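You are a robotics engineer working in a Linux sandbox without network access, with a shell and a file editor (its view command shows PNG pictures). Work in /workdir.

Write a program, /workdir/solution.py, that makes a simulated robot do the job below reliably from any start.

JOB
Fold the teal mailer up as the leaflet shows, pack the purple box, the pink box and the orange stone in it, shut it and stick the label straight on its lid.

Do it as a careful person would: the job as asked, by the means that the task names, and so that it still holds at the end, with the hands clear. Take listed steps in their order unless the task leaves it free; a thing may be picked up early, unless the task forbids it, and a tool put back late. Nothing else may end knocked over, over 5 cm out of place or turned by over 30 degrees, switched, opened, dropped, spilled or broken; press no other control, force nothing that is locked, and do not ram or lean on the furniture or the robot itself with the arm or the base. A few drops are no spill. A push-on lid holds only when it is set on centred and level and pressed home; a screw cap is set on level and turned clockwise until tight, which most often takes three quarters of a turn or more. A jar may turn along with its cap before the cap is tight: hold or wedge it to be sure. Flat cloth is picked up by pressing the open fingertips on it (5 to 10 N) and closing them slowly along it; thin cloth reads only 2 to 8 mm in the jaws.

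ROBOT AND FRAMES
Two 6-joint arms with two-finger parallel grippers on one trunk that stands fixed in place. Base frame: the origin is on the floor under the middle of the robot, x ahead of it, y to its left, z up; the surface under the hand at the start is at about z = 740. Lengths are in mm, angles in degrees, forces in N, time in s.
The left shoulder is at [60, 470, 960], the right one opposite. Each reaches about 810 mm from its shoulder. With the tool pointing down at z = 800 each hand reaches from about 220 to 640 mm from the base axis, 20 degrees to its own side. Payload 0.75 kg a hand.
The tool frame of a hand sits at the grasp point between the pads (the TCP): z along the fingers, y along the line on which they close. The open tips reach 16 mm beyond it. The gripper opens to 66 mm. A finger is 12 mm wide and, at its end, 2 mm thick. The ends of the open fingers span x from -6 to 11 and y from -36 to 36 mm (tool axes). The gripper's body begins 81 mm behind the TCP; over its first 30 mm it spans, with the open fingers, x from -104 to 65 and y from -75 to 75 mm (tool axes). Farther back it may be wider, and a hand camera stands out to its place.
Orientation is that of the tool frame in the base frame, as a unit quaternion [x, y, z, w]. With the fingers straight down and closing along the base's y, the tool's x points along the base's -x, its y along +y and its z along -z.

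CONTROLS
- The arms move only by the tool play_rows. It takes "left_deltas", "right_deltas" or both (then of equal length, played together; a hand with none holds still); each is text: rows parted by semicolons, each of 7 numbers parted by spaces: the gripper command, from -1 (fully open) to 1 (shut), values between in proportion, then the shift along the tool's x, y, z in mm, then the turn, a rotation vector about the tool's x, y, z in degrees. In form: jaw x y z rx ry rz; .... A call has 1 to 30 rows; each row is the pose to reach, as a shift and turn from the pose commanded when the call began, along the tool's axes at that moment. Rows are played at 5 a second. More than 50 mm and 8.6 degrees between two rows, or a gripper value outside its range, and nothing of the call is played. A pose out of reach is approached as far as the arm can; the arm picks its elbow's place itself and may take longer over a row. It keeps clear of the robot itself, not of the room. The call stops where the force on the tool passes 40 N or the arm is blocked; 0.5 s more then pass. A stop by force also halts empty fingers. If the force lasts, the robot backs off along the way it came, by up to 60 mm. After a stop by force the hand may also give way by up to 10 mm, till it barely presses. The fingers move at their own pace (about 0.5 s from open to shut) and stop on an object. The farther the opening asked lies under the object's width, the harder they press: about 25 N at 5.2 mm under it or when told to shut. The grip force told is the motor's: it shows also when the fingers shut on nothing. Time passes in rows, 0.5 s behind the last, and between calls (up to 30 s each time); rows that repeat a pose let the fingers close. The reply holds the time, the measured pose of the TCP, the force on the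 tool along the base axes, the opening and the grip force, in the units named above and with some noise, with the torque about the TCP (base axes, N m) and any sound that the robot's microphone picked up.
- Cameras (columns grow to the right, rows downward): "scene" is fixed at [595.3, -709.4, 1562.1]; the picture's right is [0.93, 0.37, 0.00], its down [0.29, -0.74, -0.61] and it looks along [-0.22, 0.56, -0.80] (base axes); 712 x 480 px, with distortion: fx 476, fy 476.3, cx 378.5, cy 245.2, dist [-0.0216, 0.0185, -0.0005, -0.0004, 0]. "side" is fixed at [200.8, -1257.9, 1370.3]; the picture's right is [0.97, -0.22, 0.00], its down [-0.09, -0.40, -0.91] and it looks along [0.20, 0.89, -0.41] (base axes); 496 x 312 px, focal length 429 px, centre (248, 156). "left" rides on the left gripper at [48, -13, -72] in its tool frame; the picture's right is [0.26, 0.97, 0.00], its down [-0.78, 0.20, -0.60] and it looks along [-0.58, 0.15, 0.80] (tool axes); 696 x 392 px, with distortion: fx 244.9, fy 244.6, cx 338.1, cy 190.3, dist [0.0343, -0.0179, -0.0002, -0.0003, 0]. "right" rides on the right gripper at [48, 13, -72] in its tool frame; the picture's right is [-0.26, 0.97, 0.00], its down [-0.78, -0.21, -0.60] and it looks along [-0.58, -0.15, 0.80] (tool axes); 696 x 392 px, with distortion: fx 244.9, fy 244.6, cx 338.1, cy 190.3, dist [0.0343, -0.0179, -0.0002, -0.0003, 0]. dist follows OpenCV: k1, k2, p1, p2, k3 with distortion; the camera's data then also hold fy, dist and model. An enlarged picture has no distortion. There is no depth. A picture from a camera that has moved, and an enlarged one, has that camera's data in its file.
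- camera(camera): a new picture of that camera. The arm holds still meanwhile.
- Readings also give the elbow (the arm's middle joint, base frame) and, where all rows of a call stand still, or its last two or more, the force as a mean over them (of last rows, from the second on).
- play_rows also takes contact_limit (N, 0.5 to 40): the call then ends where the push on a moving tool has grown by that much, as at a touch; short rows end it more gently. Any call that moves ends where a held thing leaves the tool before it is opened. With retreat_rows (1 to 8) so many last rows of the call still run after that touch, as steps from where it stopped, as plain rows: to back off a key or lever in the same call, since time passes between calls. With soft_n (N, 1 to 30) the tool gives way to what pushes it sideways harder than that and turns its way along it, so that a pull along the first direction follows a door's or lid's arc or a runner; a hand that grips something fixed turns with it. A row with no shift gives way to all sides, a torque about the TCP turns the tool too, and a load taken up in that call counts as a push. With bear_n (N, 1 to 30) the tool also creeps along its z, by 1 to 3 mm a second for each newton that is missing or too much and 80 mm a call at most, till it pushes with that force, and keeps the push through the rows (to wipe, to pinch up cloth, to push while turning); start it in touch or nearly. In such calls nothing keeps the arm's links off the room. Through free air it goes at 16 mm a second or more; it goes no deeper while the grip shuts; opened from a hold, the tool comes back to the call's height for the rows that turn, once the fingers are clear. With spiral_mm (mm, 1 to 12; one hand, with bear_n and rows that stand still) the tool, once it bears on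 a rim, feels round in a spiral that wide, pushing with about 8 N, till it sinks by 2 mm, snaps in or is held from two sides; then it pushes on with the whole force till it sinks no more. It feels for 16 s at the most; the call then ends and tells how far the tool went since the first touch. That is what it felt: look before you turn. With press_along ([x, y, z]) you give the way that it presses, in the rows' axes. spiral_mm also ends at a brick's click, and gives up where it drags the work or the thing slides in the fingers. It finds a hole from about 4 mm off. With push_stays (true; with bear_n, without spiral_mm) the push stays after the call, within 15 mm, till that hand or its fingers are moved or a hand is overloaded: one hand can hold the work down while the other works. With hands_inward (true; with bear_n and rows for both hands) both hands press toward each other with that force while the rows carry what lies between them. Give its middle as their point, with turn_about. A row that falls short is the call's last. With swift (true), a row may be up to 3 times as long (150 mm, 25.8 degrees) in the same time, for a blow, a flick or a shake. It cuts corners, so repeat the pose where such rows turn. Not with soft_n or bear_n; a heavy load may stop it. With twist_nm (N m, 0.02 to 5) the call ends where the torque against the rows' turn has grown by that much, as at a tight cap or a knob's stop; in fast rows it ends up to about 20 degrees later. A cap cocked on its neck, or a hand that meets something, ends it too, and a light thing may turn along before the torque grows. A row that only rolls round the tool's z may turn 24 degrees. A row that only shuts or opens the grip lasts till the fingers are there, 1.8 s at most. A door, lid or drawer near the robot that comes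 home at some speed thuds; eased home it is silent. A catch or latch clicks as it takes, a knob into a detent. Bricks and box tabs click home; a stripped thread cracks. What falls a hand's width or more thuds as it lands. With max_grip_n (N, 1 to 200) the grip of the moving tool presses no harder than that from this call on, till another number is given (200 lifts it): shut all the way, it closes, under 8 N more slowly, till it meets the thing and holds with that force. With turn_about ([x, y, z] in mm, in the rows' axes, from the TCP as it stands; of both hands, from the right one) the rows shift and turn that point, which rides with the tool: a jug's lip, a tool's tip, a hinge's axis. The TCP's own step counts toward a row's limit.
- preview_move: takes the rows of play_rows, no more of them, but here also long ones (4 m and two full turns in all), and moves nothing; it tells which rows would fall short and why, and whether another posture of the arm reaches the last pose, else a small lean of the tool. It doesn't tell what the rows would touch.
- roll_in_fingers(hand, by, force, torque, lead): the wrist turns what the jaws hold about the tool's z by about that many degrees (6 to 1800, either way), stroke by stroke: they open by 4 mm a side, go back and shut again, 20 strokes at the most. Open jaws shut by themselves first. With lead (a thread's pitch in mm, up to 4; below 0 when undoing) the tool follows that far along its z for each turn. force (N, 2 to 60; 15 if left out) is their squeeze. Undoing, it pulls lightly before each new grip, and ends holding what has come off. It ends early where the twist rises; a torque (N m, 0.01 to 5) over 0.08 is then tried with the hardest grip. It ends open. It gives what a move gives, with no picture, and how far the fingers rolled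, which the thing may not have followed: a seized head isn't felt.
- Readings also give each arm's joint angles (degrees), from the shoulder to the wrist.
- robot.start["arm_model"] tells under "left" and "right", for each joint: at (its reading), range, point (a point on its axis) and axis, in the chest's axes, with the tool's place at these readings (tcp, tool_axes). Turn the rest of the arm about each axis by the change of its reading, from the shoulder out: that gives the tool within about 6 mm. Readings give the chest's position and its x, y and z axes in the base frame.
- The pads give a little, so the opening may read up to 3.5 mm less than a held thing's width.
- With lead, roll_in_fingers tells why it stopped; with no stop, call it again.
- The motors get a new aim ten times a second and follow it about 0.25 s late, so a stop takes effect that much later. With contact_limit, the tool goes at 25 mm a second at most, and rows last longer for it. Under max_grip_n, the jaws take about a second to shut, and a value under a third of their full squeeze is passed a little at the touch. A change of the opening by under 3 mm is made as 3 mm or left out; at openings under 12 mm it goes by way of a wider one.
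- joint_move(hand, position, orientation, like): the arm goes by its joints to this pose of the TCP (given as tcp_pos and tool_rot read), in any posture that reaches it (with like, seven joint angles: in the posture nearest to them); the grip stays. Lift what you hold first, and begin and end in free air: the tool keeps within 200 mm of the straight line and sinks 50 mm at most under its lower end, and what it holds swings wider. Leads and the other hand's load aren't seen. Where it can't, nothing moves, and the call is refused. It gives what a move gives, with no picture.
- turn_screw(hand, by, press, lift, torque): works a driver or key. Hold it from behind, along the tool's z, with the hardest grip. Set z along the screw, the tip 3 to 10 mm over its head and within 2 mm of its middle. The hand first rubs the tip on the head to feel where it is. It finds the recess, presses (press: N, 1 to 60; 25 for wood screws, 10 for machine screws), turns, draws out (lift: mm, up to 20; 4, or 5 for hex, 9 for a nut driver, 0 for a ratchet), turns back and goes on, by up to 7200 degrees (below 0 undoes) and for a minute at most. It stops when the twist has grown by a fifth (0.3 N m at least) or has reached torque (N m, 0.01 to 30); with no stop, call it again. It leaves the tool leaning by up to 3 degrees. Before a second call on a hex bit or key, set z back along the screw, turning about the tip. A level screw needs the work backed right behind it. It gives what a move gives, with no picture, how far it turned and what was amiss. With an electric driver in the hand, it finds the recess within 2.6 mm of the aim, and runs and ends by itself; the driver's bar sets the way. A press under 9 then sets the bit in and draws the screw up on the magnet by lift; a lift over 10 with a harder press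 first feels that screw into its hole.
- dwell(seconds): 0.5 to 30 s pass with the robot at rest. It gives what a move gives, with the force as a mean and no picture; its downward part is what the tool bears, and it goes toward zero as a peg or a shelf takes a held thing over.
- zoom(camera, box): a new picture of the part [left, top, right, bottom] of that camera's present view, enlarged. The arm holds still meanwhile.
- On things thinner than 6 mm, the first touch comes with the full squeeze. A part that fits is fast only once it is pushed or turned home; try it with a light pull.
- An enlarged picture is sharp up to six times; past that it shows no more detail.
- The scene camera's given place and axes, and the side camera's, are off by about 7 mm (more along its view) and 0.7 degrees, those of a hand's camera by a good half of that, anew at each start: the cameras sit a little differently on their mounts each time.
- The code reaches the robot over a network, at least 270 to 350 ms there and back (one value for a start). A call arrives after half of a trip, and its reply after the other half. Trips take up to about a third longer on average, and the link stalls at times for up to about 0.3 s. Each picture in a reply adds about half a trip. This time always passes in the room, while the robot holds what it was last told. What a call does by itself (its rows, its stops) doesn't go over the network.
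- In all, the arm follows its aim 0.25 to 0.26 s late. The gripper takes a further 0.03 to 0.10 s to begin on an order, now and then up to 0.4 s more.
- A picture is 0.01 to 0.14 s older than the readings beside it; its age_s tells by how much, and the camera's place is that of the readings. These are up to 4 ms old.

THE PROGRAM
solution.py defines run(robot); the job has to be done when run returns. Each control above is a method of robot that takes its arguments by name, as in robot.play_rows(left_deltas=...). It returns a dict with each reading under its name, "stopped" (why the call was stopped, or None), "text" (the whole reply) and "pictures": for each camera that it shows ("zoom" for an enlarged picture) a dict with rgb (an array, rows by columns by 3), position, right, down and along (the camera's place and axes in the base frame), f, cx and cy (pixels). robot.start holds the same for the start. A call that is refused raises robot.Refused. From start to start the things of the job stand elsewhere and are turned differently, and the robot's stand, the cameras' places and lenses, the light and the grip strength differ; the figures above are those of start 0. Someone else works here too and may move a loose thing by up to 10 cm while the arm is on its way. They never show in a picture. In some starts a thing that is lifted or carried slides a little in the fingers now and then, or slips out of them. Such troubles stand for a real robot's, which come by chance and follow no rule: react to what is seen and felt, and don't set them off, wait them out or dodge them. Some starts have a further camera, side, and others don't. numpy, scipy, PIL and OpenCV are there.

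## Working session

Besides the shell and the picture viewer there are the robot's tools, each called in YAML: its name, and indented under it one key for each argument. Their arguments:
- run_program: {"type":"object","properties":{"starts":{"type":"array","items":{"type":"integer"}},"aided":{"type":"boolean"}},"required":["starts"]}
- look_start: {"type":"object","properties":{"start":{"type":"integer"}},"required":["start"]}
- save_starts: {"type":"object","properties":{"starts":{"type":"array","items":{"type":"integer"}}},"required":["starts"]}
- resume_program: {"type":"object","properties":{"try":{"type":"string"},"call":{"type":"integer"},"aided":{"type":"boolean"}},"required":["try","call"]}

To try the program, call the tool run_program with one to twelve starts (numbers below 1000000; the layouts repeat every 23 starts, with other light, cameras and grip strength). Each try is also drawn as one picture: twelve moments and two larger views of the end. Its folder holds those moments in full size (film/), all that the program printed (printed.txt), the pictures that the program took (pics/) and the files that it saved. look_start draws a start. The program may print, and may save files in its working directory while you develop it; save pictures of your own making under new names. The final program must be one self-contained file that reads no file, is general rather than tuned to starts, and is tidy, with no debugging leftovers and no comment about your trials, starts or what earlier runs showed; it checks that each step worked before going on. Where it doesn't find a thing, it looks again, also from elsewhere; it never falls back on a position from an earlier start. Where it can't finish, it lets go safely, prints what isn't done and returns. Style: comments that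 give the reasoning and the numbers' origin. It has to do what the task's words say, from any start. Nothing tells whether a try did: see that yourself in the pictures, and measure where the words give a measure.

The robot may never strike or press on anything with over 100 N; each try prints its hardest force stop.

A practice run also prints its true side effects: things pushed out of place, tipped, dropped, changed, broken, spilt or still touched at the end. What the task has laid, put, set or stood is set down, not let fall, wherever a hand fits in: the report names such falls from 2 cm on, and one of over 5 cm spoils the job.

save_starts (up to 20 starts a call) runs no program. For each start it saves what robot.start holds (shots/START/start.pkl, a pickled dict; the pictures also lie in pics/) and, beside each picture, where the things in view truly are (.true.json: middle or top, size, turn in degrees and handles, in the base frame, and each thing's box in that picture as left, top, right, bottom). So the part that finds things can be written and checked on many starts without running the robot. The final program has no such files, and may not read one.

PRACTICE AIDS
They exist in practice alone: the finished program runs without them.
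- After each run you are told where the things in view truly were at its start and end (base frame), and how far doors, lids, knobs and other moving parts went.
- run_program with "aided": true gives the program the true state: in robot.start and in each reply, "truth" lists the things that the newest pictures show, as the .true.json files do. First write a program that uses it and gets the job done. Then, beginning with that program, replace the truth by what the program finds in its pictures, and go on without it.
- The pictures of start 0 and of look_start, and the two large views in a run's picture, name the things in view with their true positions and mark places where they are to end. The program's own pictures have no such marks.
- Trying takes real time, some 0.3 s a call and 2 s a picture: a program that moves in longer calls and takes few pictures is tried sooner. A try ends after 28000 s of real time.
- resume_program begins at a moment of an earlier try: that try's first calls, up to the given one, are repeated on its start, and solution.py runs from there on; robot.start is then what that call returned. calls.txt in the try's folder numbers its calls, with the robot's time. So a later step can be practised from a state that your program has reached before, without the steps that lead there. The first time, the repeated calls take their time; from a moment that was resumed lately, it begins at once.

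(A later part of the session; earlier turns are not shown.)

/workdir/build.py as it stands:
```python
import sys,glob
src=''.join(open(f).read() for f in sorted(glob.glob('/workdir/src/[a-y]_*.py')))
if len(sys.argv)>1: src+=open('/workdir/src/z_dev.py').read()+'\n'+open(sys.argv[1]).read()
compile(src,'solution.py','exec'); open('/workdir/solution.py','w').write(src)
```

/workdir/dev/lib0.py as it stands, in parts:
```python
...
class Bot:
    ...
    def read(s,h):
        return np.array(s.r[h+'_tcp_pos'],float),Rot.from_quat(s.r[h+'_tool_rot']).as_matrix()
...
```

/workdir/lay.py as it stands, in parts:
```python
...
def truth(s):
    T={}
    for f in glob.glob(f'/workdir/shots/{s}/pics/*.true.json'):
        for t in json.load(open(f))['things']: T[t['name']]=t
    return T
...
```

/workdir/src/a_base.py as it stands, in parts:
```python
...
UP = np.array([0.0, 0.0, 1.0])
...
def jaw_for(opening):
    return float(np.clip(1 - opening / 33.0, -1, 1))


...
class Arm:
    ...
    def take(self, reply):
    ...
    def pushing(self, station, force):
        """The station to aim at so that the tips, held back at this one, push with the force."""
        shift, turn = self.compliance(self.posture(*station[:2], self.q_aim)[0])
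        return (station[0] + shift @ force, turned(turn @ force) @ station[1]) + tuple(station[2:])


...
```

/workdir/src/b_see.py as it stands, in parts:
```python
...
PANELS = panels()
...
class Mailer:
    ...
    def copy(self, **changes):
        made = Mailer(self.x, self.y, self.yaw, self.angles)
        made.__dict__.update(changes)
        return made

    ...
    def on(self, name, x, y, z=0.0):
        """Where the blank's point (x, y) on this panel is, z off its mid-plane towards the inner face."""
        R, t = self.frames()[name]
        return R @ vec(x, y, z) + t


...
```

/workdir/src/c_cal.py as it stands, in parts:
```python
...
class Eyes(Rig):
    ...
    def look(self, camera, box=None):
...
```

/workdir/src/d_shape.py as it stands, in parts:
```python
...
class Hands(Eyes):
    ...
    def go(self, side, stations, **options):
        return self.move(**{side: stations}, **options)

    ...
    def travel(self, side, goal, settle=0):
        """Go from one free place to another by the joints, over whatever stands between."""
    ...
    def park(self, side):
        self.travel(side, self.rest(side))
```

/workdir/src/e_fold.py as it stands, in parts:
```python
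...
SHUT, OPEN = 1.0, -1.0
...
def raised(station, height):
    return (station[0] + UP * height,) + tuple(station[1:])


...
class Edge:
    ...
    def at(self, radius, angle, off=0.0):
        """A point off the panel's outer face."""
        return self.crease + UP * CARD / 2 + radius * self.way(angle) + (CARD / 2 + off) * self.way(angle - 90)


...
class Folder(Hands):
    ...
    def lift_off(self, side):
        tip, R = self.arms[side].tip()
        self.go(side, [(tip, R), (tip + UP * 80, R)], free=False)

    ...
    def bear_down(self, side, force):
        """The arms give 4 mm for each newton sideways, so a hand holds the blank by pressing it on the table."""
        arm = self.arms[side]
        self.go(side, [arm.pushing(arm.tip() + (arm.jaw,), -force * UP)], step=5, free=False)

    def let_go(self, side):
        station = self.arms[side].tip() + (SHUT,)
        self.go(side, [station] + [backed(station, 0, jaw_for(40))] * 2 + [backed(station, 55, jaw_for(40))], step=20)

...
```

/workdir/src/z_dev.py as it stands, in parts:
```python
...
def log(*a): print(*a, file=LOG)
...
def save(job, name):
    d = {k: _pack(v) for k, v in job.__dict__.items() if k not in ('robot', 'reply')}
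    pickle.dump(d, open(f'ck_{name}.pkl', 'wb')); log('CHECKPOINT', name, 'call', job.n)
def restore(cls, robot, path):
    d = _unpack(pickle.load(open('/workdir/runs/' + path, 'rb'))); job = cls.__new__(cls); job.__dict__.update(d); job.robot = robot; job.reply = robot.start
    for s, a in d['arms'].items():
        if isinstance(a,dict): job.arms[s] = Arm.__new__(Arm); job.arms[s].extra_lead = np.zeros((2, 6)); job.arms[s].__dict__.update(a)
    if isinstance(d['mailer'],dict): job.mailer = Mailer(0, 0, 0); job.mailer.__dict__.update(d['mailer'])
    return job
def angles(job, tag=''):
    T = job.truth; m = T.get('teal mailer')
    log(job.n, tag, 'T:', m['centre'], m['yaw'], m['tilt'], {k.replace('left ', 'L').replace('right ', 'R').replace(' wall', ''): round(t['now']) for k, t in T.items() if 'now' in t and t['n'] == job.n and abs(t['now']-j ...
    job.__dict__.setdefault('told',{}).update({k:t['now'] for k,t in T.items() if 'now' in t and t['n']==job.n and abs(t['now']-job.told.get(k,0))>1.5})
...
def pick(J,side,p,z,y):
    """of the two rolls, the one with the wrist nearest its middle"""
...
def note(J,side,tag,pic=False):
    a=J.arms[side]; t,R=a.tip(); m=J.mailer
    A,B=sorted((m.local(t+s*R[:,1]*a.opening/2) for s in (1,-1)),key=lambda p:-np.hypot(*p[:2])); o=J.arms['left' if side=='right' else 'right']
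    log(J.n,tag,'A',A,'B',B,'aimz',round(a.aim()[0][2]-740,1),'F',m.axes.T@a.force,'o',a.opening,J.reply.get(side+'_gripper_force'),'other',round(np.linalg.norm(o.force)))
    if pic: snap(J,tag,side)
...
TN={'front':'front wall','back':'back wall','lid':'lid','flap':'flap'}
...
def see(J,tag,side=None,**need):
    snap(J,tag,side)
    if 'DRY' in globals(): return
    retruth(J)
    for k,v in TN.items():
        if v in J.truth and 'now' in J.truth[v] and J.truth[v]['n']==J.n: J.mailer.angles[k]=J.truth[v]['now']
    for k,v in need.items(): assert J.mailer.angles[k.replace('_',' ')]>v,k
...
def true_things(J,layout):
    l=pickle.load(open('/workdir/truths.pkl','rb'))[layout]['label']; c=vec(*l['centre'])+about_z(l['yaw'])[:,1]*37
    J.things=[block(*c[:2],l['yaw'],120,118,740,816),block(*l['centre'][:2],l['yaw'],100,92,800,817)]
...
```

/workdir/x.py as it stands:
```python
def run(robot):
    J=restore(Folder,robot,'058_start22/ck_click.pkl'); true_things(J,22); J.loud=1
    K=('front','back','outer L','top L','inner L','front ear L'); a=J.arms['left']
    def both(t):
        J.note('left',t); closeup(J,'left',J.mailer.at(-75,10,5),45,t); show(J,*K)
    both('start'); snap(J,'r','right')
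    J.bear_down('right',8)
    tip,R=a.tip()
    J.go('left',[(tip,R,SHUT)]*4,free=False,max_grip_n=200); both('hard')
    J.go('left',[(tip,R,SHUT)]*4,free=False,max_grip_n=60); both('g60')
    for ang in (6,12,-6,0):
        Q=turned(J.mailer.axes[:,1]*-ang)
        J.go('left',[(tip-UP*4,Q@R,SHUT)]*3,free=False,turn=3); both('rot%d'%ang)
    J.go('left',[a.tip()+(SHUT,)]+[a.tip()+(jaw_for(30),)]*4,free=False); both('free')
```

resume_program:
  try: "058_start22"
  call: 211
  aided: true

```text
start 22: the program crashed; ended at 505 s after 1 calls; force stops 0; side effects: parcel right back ear is still touched; parcel left side is still touched; parcel left inner is still touched; picture: runs/059_start22/film.png
truly, at the start (base frame, mm): teal mailer middle [352.0, -22.0, 741.0], turned -92.0 degrees; purple box middle [481.0, 242.0, 748.0], turned -166.0 degrees; teal mailer inside top [356.0, -22.0, 743.0], turned -92.0 degrees; pink box middle [259.0, -388.0, 748.0], turned -93.0 degrees; orange stone middle [404.0, -512.0, 749.0], turned -100.0 degrees; label middle [342.0, -363.0, 815.0], turned -90.0 degrees; label feeder middle [379.0, -364.0, 777.0], turned -90.0 degrees; teal mailer right inner wall middle [347.0, -209.0, 741.0], turned to 0.0 degrees (shut 90.0, open 0.0); teal mailer front wall middle [271.0, -20.0, 741.0], turned to -0.0 degrees (shut 90.0, open 0.0); teal mailer right wall top middle [348.0, -177.0, 741.0], turned to 0.0 degrees (shut 90.0, open 0.0); teal mailer left front ear middle [275.0, 93.0, 741.0], turned to -0.0 degrees (shut 90.0, open 0.0); teal mailer left outer wall middle [355.0, 100.0, 741.0], turned to -0.0 degrees (shut 90.0, open 0.0); teal mailer right outer wall middle [349.0, -145.0, 741.0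], turned to -0.0 degrees (shut 90.0, open 0.0); teal mailer left wall top middle [356.0, 133.0, 741.0], turned to 0.0 degrees (shut 90.0, open 0.0); teal mailer right front ear middle [269.0, -133.0, 741.0], turned to -0.0 degrees (shut 90.0, open 0.0); teal mailer back wall middle [434.0, -24.0, 741.0], turned to -0.0 degrees (shut 90.0, open 0.0)
truly, at the end (base frame, mm): teal mailer middle [427.0, -4.0, 744.0], turned -85.0 degrees; purple box middle [493.0, 248.0, 748.0], turned -164.0 degrees; teal mailer inside top [431.0, -4.0, 746.0], turned -85.0 degrees; pink box middle [259.0, -388.0, 748.0], turned -93.0 degrees; orange stone middle [404.0, -512.0, 749.0], turned -100.0 degrees; label middle [342.0, -363.0, 815.0], turned -90.0 degrees; teal mailer left front ear middle [387.0, 82.0, 776.0], turned to 89.3 degrees (shut 90.0, open 0.0); teal mailer right back ear middle [466.0, -91.0, 770.0], turned to 91.0 degrees (shut 90.0, open 0.0); teal mailer left inner wall middle [421.0, 75.0, 777.0], turned to 79.4 degrees (shut 90.0, open 0.0); teal mailer left outer wall middle [419.0, 89.0, 776.0], turned to 88.8 degrees (shut 90.0, open 0.0); teal mailer left wall top middle [420.0, 85.0, 805.0], turned to 85.9 degrees (shut 90.0, open 0.0); teal mailer right outer wall middle [438.0, -122.0, 757.0], turned to 33.5 degrees (shut 90.0, open 0.0); teal mailer right front ear middle [403.0, -100.0, 771.0], turned to 82.9 degrees (shut 90.0, open 0.0); teal mailer right wall top middle [440.0, -149.0, 774.0], turned to 3.3 degrees (shut 90.0, open 0.0); teal mailer left back ear middle [451.0, 88.0, 775.0], turned to 89.3 degrees (shut 90.0, open 0.0); teal mailer right lid wing middle [494.0, -105.0, 851.0], turned to 0.6 degrees (shut 90.0, open 0.0)
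truly, parts that move: teal mailer right inner wall turns from 90 (shut) to 0 (open) degrees: 0 at the start, 0 to 1.3 on the way, 1.3 at the end; teal mailer front wall turns from 90 (shut) to 0 (open) degrees: -0 at the start, -0 to 85.3 on the way, 82.4 at the end; teal mailer right wall top turns from 90 (shut) to 0 (open) degrees: 0 at the start, 0 to 3.3 on the way, 3.3 at the end; teal mailer left front ear turns from 90 (shut) to 0 (open) degrees: -0 at the start, -0 to 96.9 on the way, 89.3 at the end; teal mailer left outer wall turns from 90 (shut) to 0 (open) degrees: -0 at the start, -0 to 90.4 on the way, 88.8 at the end; teal mailer right outer wall turns from 90 (shut) to 0 (open) degrees: -0 at the start, -0 to 33.6 on the way, 33.5 at the end; teal mailer left wall top turns from 90 (shut) to 0 (open) degrees: 0 at the start, 0 to 92.2 on the way, 85.9 at the end; teal mailer right front ear turns from 90 (shut) to 0 (open) degrees: -0 at the start, -0 to 83 on the way, 82.9 at the end
Traceback (most recent call last):
  File "solution.py", line 1470, in run
    both('start'); snap(J,'r','right')
    ~~~~^^^^^^^^^
  File "solution.py", line 1469, in both
    J.note('left',t); closeup(J,'left',J.mailer.at(-75,10,5),45,t); show(J,*K)
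                      ~~~~~~~^^^^^^^^^^^^^^^^^^^^^^^^^^^^^^^^^^^^^
  File "solution.py", line 1415, in closeup
    v=J.look(side,[u[0]-h,u[1]-h*.56,u[0]+h,u[1]+h*.56]); os.makedirs('s',exist_ok=True)
  File "solution.py", line 756, in look
    view = View(self.call("zoom", camera=camera, box=[int(v) for v in box])["pictures"]["zoom"])
                ~~~~~~~~~^^^^^^^^^^^^^^^^^^^^^^^^^^^^^^^^^^^^^^^^^^^^^^^^^^
  File "solution.py", line 1341, in _counted
    r = _call(self, name, **k)
  File "solution.py", line 248, in call
    self.reply = getattr(self.robot, name)(**arguments)
                 ~~~~~~~~~~~~~~~~~~~~~~~~~^^^^^^^^^^^^^
Refused: -12 is not a number from 0 to 392
```

```bash
cd /workdir; W=200 ./L 3 530
```

```text
/workdir/runs/059_start22
211 start A [-96.4 -29.2  29. ] B [-78.  -29.   29.5] aimz 17.1 F [ 3.4  2.5 -1.9] o 18.4 14.9 other 2
           ~~~~~~~~~~~~^^
Refused: -12 is not a number from 0 to 392
```

View /workdir/m.png

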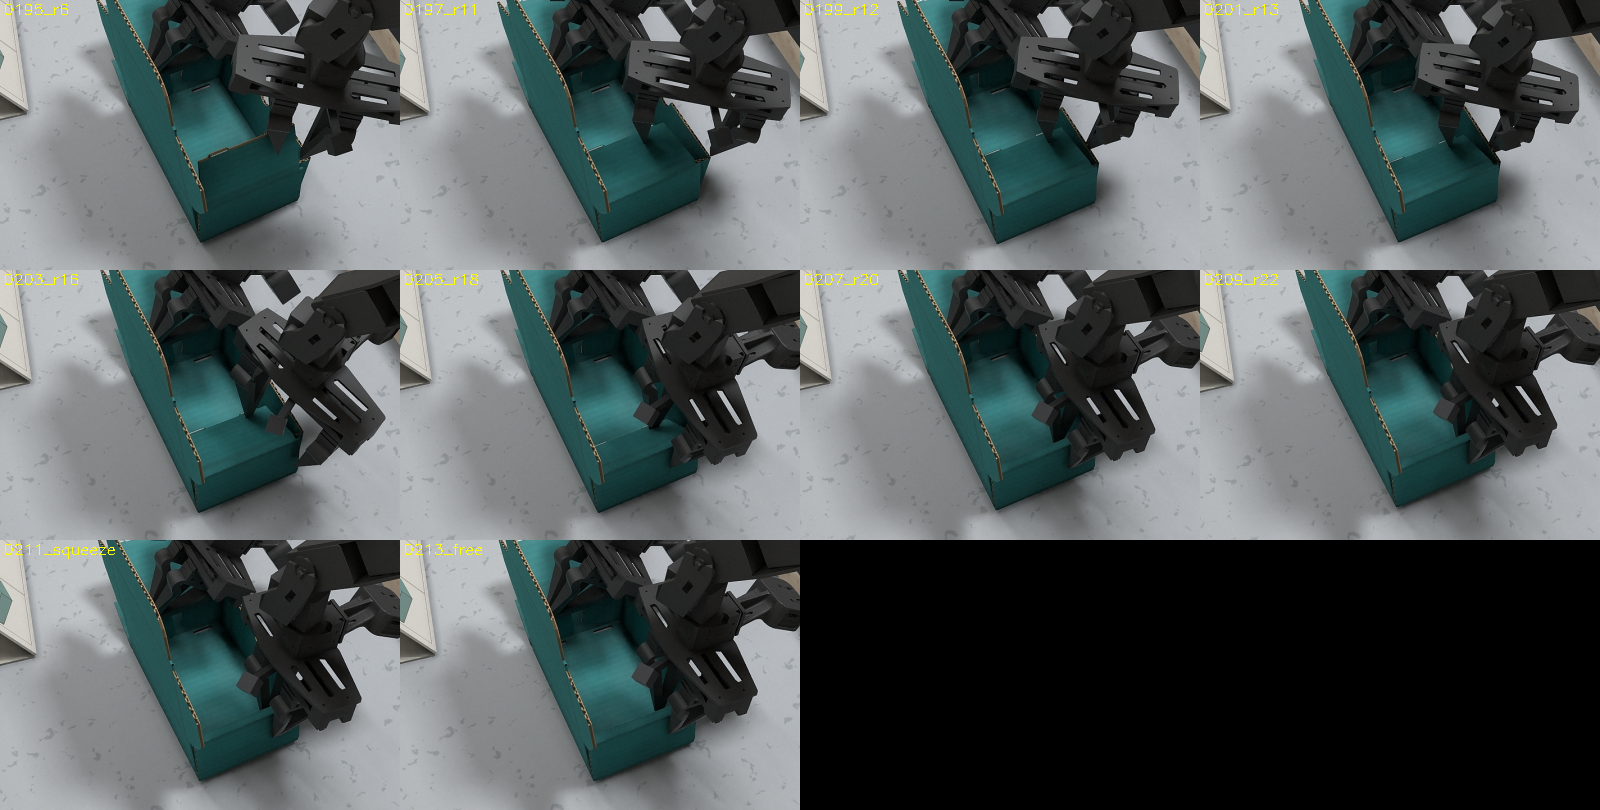

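```bash
cd /workdir; python3 - <<'E'
s=open('src/z_dev.py').read()
s=s.replace("v=J.look(side,[u[0]-h,u[1]-h*.56,u[0]+h,u[1]+h*.56])","h=min(h,340); u=np.clip(u,(h,h*.56),(696-h,392-h*.56)); v=J.look(side,[u[0]-h,u[1]-h*.56,u[0]+h,u[1]+h*.56])")
open('src/z_dev.py','w').write(s)
E
python3 build.py x.py && python3 dry.py 22
```

```text
dry run ok
```

resume_program:
  try: "058_start22"
  call: 211
  aided: true

```text
start 22: the program ran to its end; ended at 525 s after 17 calls; force stops 0; side effects: parcel right back ear is still touched; picture: runs/060_start22/film.png
truly, at the start (base frame, mm): teal mailer middle [352.0, -22.0, 741.0], turned -92.0 degrees; purple box middle [481.0, 242.0, 748.0], turned -166.0 degrees; teal mailer inside top [356.0, -22.0, 743.0], turned -92.0 degrees; pink box middle [259.0, -388.0, 748.0], turned -93.0 degrees; orange stone middle [404.0, -512.0, 749.0], turned -100.0 degrees; label middle [342.0, -363.0, 815.0], turned -90.0 degrees; label feeder middle [379.0, -364.0, 777.0], turned -90.0 degrees; teal mailer right inner wall middle [347.0, -209.0, 741.0], turned to 0.0 degrees (shut 90.0, open 0.0); teal mailer front wall middle [271.0, -20.0, 741.0], turned to -0.0 degrees (shut 90.0, open 0.0); teal mailer right wall top middle [348.0, -177.0, 741.0], turned to 0.0 degrees (shut 90.0, open 0.0); teal mailer left front ear middle [275.0, 93.0, 741.0], turned to -0.0 degrees (shut 90.0, open 0.0); teal mailer left outer wall middle [355.0, 100.0, 741.0], turned to -0.0 degrees (shut 90.0, open 0.0); teal mailer right outer wall middle [349.0, -145.0, 741.0], turned to -0.0 degrees (shut 90.0, open 0.0); teal mailer left wall top middle [356.0, 133.0, 741.0], turned to 0.0 degrees (shut 90.0, open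 0.0); teal mailer right front ear middle [269.0, -133.0, 741.0], turned to -0.0 degrees (shut 90.0, open 0.0); teal mailer back wall middle [434.0, -24.0, 741.0], turned to -0.0 degrees (shut 90.0, open 0.0)
truly, at the end (base frame, mm): teal mailer middle [433.0, -9.0, 745.0], turned -84.0 degrees; purple box middle [493.0, 248.0, 748.0], turned -164.0 degrees; teal mailer inside top [437.0, -8.0, 747.0], turned -84.0 degrees; pink box middle [259.0, -388.0, 748.0], turned -93.0 degrees; orange stone middle [404.0, -512.0, 749.0], turned -100.0 degrees; label middle [342.0, -363.0, 815.0], turned -90.0 degrees; teal mailer left front ear middle [390.0, 77.0, 777.0], turned to 89.5 degrees (shut 90.0, open 0.0); teal mailer right back ear middle [473.0, -94.0, 774.0], turned to 93.1 degrees (shut 90.0, open 0.0); teal mailer left wall top middle [422.0, 80.0, 807.0], turned to 70.6 degrees (shut 90.0, open 0.0); teal mailer left inner wall middle [424.0, 77.0, 779.0], turned to 108.3 degrees (shut 90.0, open 0.0); teal mailer left outer wall middle [423.0, 84.0, 777.0], turned to 89.8 degrees (shut 90.0, open 0.0); teal mailer right outer wall middle [444.0, -126.0, 759.0], turned to 33.4 degrees (shut 90.0, open 0.0); teal mailer right front ear middle [408.0, -105.0, 773.0], turned to 82.9 degrees (shut 90.0, open 0.0); teal mailer right wall top middle [447.0, -153.0, 776.0], turned to 3.3 degrees (shut 90.0, open 0.0); teal mailer left back ear middle [455.0, 84.0, 778.0], turned to 89.5 degrees (shut 90.0, open 0.0); teal mailer right lid wing middle [502.0, -108.0, 854.0], turned to 0.6 degrees (shut 90.0, open 0.0)
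truly, parts that move: teal mailer right inner wall turns from 90 (shut) to 0 (open) degrees: 0 at the start, 0 to 0 on the way, 0 at the end; teal mailer front wall turns from 90 (shut) to 0 (open) degrees: -0 at the start, -0 to -0 on the way, -0 at the end; teal mailer right wall top turns from 90 (shut) to 0 (open) degrees: 0 at the start, 0 to 3.3 on the way, 3.3 at the end; teal mailer left front ear turns from 90 (shut) to 0 (open) degrees: -0 at the start, -0 to 89.7 on the way, 89.5 at the end; teal mailer left outer wall turns from 90 (shut) to 0 (open) degrees: -0 at the start, -0 to 90.1 on the way, 89.8 at the end; teal mailer right outer wall turns from 90 (shut) to 0 (open) degrees: -0 at the start, -0 to 33.5 on the way, 33.4 at the end; teal mailer left wall top turns from 90 (shut) to 0 (open) degrees: 0 at the start, 0 to 86.1 on the way, 70.6 at the end; teal mailer right front ear turns from 90 (shut) to 0 (open) degrees: -0 at the start, -0 to 82.9 on the way, 82.9 at the end
```

```bash
cd /workdir; W=200 ./L 3 530
```

```text
/workdir/runs/060_start22
211 start A [-96.4 -29.2  29. ] B [-78.  -29.   29.5] aimz 17.1 F [ 3.4  2.5 -1.9] o 18.4 14.9 other 2
212 start T: [427.0, -4.0, 744.0] -85.0 2 {'Linner': 79}
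     {'front': '-', 'back': '-', 'outer L': 88.8, 'top L': 85.9, 'inner L': 79.4, 'front ear L': 89.3}
213 r T: [427.0, -4.0, 744.0] -85.0 2 {}
215 hard A [-91.  -24.4  37.1] B [-79.6 -24.3  37.5] aimz 29.8 F [ 0.7  0.8 -4.8] o 11.4 27.3 other 4
216 hard T: [433.0, -8.0, 748.0] -85.0 4 {'Linner': 107, 'Lwall top': 70, 'Rback ear': 93}
     {'front': '-', 'back': '-', 'outer L': 89.7, 'top L': 69.7, 'inner L': 106.9, 'front ear L': 89.4}
217 g60 A [-89.6 -24.4  38. ] B [-80.4 -24.3  38.4] aimz 29.8 F [ 0.3 -0.2 -6.2] o 9.2 20.3 other 3
218 g60 T: [434.0, -9.0, 749.0] -85.0 4 {'Linner': 110}
     {'front': '-', 'back': '-', 'outer L': 89.9, 'top L': 69.8, 'inner L': 110.2, 'front ear L': 89.5}
219 rot6 A [-90.7 -27.1  27.3] B [-81.2 -27.1  28.6] aimz 25.8 F [ 6.7  3.6 -5.8] o 9.6 21.8 other 2
220 rot6 T: [432.0, -8.0, 744.0] -84.0 1 {'Linner': 112, 'Lwall top': 68}
     {'front': '-', 'back': '-', 'outer L': 90.0, 'top L': 67.5, 'inner L': 112.5, 'front ear L': 89.5}
221 rot12 A [-93.1 -28.2  24.4] B [-81.4 -28.3  27.1] aimz 25.8 F [ 7.5  5.8 -8.1] o 12.0 28.7 other 3
222 rot12 T: [430.0, -6.0, 743.0] -84.0 1 {'Linner': 118, 'Lwall top': 58, 'Rback ear': 91}
     {'front': '-', 'back': '-', 'outer L': 90.1, 'top L': 58.4, 'inner L': 117.6, 'front ear L': 89.6}
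223 rot-6 A [-87.8 -25.9  35.1] B [-79.4 -25.7  34.6] aimz 25.8 F [-7.6 -3.4  0.7] o 8.4 19.2 other 2
224 rot-6 T: [434.0, -11.0, 748.0] -84.0 3 {'Linner': 104, 'Lwall top': 76, 'Rback ear': 94}
     {'front': '-', 'back': '-', 'outer L': 90.1, 'top L': 76.5, 'inner L': 103.8, 'front ear L': 89.7}
225 rot0 A [-89.  -27.2  31.5] B [-80.4 -27.2  31.8] aimz 25.8 F [ 6.9  3.9 -3.8] o 8.6 19.2 other 2
226 rot0 T: [433.0, -9.0, 747.0] -84.0 2 {'Linner': 109, 'Lwall top': 71}
     {'front': '-', 'back': '-', 'outer L': 89.9, 'top L': 70.9, 'inner L': 109.2, 'front ear L': 89.5}
227 free A [-93.6 -23.6  41.4] B [-64.1 -23.5  43.2] aimz 31.6 F [ 1.9  0.6 -4.3] o 29.6 0.0 other 1
228 free T: [433.0, -9.0, 745.0] -84.0 2 {}
     {'front': '-', 'back': '-', 'outer L': 89.8, 'top L': 70.6, 'inner L': 108.3, 'front ear L': 89.5}
```

View /workdir/m.png

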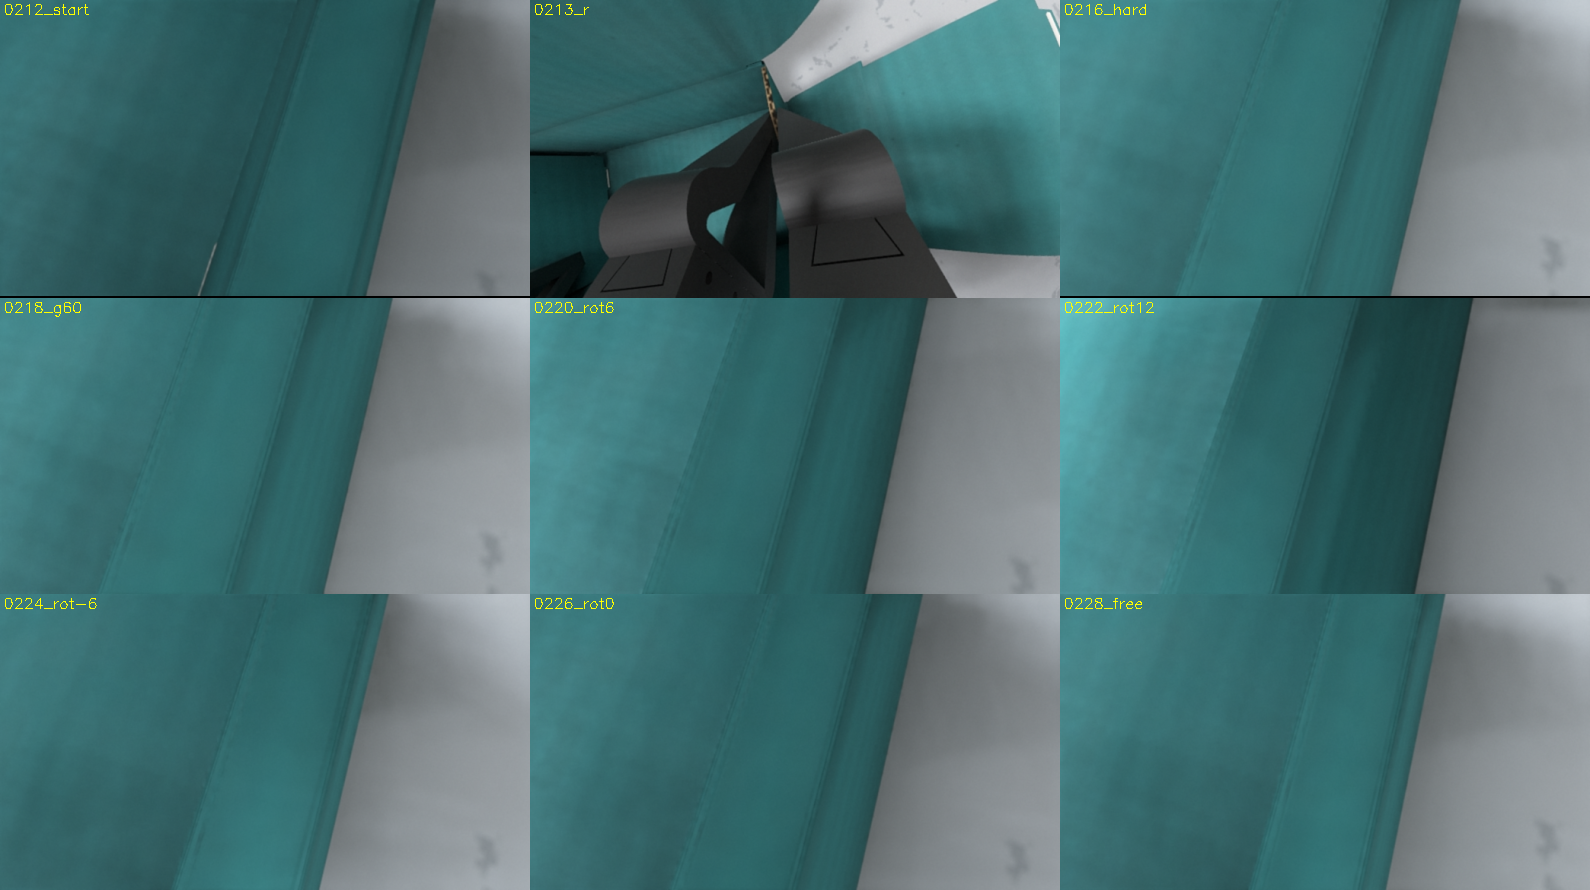

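```bash
cd /workdir; cat >> src/z_dev.py <<'E'
def probe(J,*names):
    """zoom on each panel until the truth lists it"""
    got={}
    if 'DRY' in globals(): return
    for n in names:
        if n in got: continue
        c=PANELS[n][3].mean(0); w=J.mailer.on(n,*c)
        p,R,f,cc=J.scene0; q=(w-p)@R; u=q[:2]/q[2]*f+cc
        J.look('scene',[u[0]-14,u[1]-10,u[0]+14,u[1]+10])
        got.update({k:round(J.truth[TN[k]]['now'],1) for k in names if TN[k] in J.truth and J.truth[TN[k]]['n']==J.n}); got.setdefault(n,'-')
    log('    ',got); J.mailer.angles.update({k:v for k,v in got.items() if v!='-'})
E
cat > x.py <<'E'
def run(robot):
    J=restore(Folder,robot,'058_start22/ck_click.pkl'); true_things(J,22); J.loud=1; J.n=228
    for a in J.arms.values():
        a.take(robot.start); a.command=(a.tcp,a.tcp_axes); a.q_command=a.q.copy(); a.q_aim=a.q.copy()
    J.arms['left'].jaw=jaw_for(30)
    K=('front','back','outer L','top L','inner L'); a=J.arms['left']
    def both(t):
        J.note('left',t); see(J,t); probe(J,*K)
    tip,R=a.tip()
    J.go('left',[(tip+UP*60,R)],max_grip_n=200); J.bear_down('right',5); both('up')
    R=pick(J,'left',(-89,-10,60),(0,0.27,-1),(0,1,0))
    st=(J.mailer.at(-88,-5,62),R,1)
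    J.travel('left',raised(st,40)); J.go('left',[raised(st,6),st],step=6)
    for f in (6,15,28):
        J.go('left',[a.pushing(st,-f*UP)],step=4,free=False); both('p%d'%f)
    J.lift_off('left'); J.park('left'); both('off')
    J.let_go('right'); both('letgo'); save(J,'one')
E
python3 build.py x.py && python3 dry.py 22
```

```text
Traceback (most recent call last):
  File "/workdir/dry.py", line 28, in <module>
    try: G['run'](Fake()); print('dry run ok')
         ~~~~~~~~^^^^^^^^
  File "/workdir/solution.py", line 1485, in run
    J.go('left',[(tip+UP*60,R)],max_grip_n=200); J.bear_down('right',5); both('up')
    ~~~~^^^^^^^^^^^^^^^^^^^^^^^^^^^^^^^^^^^^^^^
  File "/workdir/solution.py", line 882, in go
    return self.move(**{side: stations}, **options)
           ~~~~~~~~~^^^^^^^^^^^^^^^^^^^^^^^^^^^^^^^
  File "/workdir/solution.py", line 272, in move
    paths = {side: self.joint_path(self.arms[side], stations, step, turn)
                   ~~~~~~~~~~~~~~~^^^^^^^^^^^^^^^^^^^^^^^^^^^^^^^^^^^^^^^
  File "/workdir/solution.py", line 265, in joint_path
    raise GiveUp(f"the {arm.side} hand cannot reach {np.round(goal)}")
<run_path>.GiveUp: the left hand cannot reach [ 286.   27. 1108.]
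```

```bash
cd /workdir; cat > x.py <<'E'
def run(robot):
    J=restore(Folder,robot,'058_start22/ck_click.pkl'); true_things(J,22); J.loud=1
    K=('front','back','outer L','top L','inner L'); a=J.arms['left']
    def both(t):
        J.note('left',t); see(J,t); probe(J,*K)
    J.bear_down('right',8)
    tip,R=a.tip()
    J.go('left',[a.pushing((tip,R,SHUT),-12*UP)]*5,free=False,max_grip_n=200); both('hard')
    J.let_go('left'); both('free')
    R=pick(J,'left',(-89,-10,60),(0,0.27,-1),(0,1,0))
    st=(J.mailer.at(-88,-15,62),R,1)
    J.travel('left',raised(st,40)); J.go('left',[raised(st,6),st],step=6)
    for f in (6,15,28):
        J.go('left',[a.pushing(st,-f*UP)],step=4,free=False); both('p%d'%f)
    J.lift_off('left'); J.park('left'); both('off')
    J.let_go('right'); both('letgo'); save(J,'one')
E
python3 build.py x.py && python3 dry.py 22
```

```text
dry run ok
```

resume_program:
  try: "058_start22"
  call: 211
  aided: true

```text
start 22: the program ran to its end; ended at 546 s after 36 calls; force stops 0; side effects: none; picture: runs/061_start22/film.png
truly, at the start (base frame, mm): teal mailer middle [352.0, -22.0, 741.0], turned -92.0 degrees; purple box middle [481.0, 242.0, 748.0], turned -166.0 degrees; teal mailer inside top [356.0, -22.0, 743.0], turned -92.0 degrees; pink box middle [259.0, -388.0, 748.0], turned -93.0 degrees; orange stone middle [404.0, -512.0, 749.0], turned -100.0 degrees; label middle [342.0, -363.0, 815.0], turned -90.0 degrees; label feeder middle [379.0, -364.0, 777.0], turned -90.0 degrees; teal mailer right inner wall middle [347.0, -209.0, 741.0], turned to 0.0 degrees (shut 90.0, open 0.0); teal mailer front wall middle [271.0, -20.0, 741.0], turned to -0.0 degrees (shut 90.0, open 0.0); teal mailer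 right wall top middle [348.0, -177.0, 741.0], turned to 0.0 degrees (shut 90.0, open 0.0); teal mailer left front ear middle [275.0, 93.0, 741.0], turned to -0.0 degrees (shut 90.0, open 0.0); teal mailer left outer wall middle [355.0, 100.0, 741.0], turned to -0.0 degrees (shut 90.0, open 0.0); teal mailer right outer wall middle [349.0, -145.0, 741.0], turned to -0.0 degrees (shut 90.0, open 0.0); teal mailer left wall top middle [356.0, 133.0, 741.0], turned to 0.0 degrees (shut 90.0, open 0.0); teal mailer right front ear middle [269.0, -133.0, 741.0], turned to -0.0 degrees (shut 90.0, open 0.0); teal mailer back wall middle [434.0, -24.0, 741.0], turned to -0.0 degrees (shut 90.0, open 0.0)
truly, at the end (base frame, mm): teal mailer middle [457.0, 13.0, 741.0], turned -97.0 degrees; purple box middle [493.0, 248.0, 748.0], turned -164.0 degrees; teal mailer inside top [461.0, 12.0, 743.0], turned -97.0 degrees; pink box middle [259.0, -388.0, 748.0], turned -93.0 degrees; orange stone middle [404.0, -512.0, 749.0], turned -100.0 degrees; label middle [342.0, -363.0, 815.0], turned -90.0 degrees; teal mailer right lid wing middle [504.0, -97.0, 851.0], turned to 0.6 degrees (shut 90.0, open 0.0); teal mailer right front ear middle [416.0, -76.0, 770.0], turned to 82.9 degrees (shut 90.0, open 0.0); teal mailer right inner wall middle [438.0, -158.0, 792.0], turned to 1.1 degrees (shut 90.0, open 0.0); teal mailer right wall top middle [441.0, -132.0, 774.0], turned to 3.1 degrees (shut 90.0, open 0.0); teal mailer right back ear middle [478.0, -85.0, 770.0], turned to 78.4 degrees (shut 90.0, open 0.0); teal mailer right outer wall middle [444.0, -105.0, 757.0], turned to 31.3 degrees (shut 90.0, open 0.0); teal mailer lid middle [516.0, 6.0, 850.0], turned to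 0.3 degrees (shut 90.0, open 0.0); teal mailer front wall middle [404.0, 19.0, 770.0], turned to 87.7 degrees (shut 90.0, open 0.0); teal mailer tuck flap middle [520.0, 5.0, 926.0], turned to 0.1 degrees (shut 90.0, open 0.0); teal mailer back wall middle [511.0, 6.0, 771.0], turned to 86.4 degrees (shut 90.0, open 0.0)
truly, parts that move: teal mailer right inner wall turns from 90 (shut) to 0 (open) degrees: 0 at the start, 0 to 1.3 on the way, 1.1 at the end; teal mailer front wall turns from 90 (shut) to 0 (open) degrees: -0 at the start, -0 to 87.7 on the way, 87.7 at the end; teal mailer right wall top turns from 90 (shut) to 0 (open) degrees: 0 at the start, 0 to 3.3 on the way, 3.1 at the end; teal mailer left front ear turns from 90 (shut) to 0 (open) degrees: -0 at the start, -0 to 89.6 on the way, 89.4 at the end; teal mailer left outer wall turns from 90 (shut) to 0 (open) degrees: -0 at the start, -0 to 89.9 on the way, 89.5 at the end; teal mailer right outer wall turns from 90 (shut) to 0 (open) degrees: -0 at the start, -0 to 33.5 on the way, 31.3 at the end; teal mailer left wall top turns from 90 (shut) to 0 (open) degrees: 0 at the start, 0 to 91.2 on the way, 90.5 at the end; teal mailer right front ear turns from 90 (shut) to 0 (open) degrees: -0 at the start, -0 to 82.9 on the way, 82.9 at the end
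```

```bash
cd /workdir; W=200 ./L 4 400
```

```text
/workdir/runs/061_start22
213 hard A [-94.1 -31.9  25.7] B [-85.7 -31.7  25.9] aimz 14.0 F [-0.4 -0.4  6.5] o 8.4 28.6 other 2
214 hard T: [427.0, -6.0, 742.0] -84.0 0 {'Linner': 110, 'Lwall top': 70}
     {'outer L': 89.9, 'top L': 70.1, 'inner L': 110.0, 'front': '-', 'back': '-'}
217 free A [-108.1  -37.9   89.7] B [-67.9 -37.7  91.1] aimz 80.0 F [-0.1 -0.4 -3.4] o 40.2 0.0 other 2
218 free T: [427.0, -5.0, 744.0] -84.0 1 {'Linner': 108}
     {'outer L': 89.8, 'top L': 70.9, 'inner L': 108.0, 'front': '-', 'back': '-'}
223 p6 A [-85.7 -13.6  64.1] B [-85.7 -13.6  64.1] aimz 53.6 F [2.6 0.5 2.6] o 0.0 20.6 other 2
224 p6 T: [428.0, -5.0, 743.0] -84.0 1 {'Linner': 106, 'Lwall top': 73}
     {'outer L': 89.6, 'top L': 74.3, 'inner L': 104.7, 'front': '-', 'back': '-'}
227 p15 A [-85.8 -15.6  62.8] B [-85.8 -15.6  62.8] aimz 40.9 F [ 1.7  2.4 13.3] o 0.0 20.9 other 1
228 p15 T: [427.0, -5.0, 743.0] -84.0 1 {'Linner': 99, 'Lwall top': 80}
     {'outer L': 89.5, 'top L': 80.5, 'inner L': 98.7, 'front': '-', 'back': '-'}
231 p28 A [-86.2 -14.1  61.1] B [-86.2 -14.1  61.1] aimz 22.6 F [ 1.   3.7 24.2] o 0.0 21.5 other 1
232 p28 T: [427.0, -4.0, 743.0] -84.0 1 {'Linner': 90, 'Lwall top': 90}
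     {'outer L': 89.5, 'top L': 91.2, 'inner L': 89.3, 'front': '-', 'back': '-'}
236 off A [-446.7  -81.6  261.6] B [-381.5  -88.7  262.9] aimz 260.0 F [1.9 3.3 2.5] o 65.6 0.2 other 1
237 off T: [451.0, 7.0, 745.0] -98.0 1 {'Rback ear': 78, 'front': 88, 'back': 86}
     {'front': 87.6, 'back': 86.3, 'outer L': '-', 'top L': '-', 'inner L': '-'}
242 letgo A [-399.7 -210.4  261.1] B [-334.7 -201.4  262.3] aimz 260.0 F [-0.7  2.6  0. ] o 65.6 0.0 other 6
243 letgo T: [457.0, 13.0, 741.0] -97.0 0 {'Router': 31}
     {'front': 87.7, 'back': 86.4, 'outer L': '-', 'top L': '-', 'inner L': '-'}
CHECKPOINT one call 247
```

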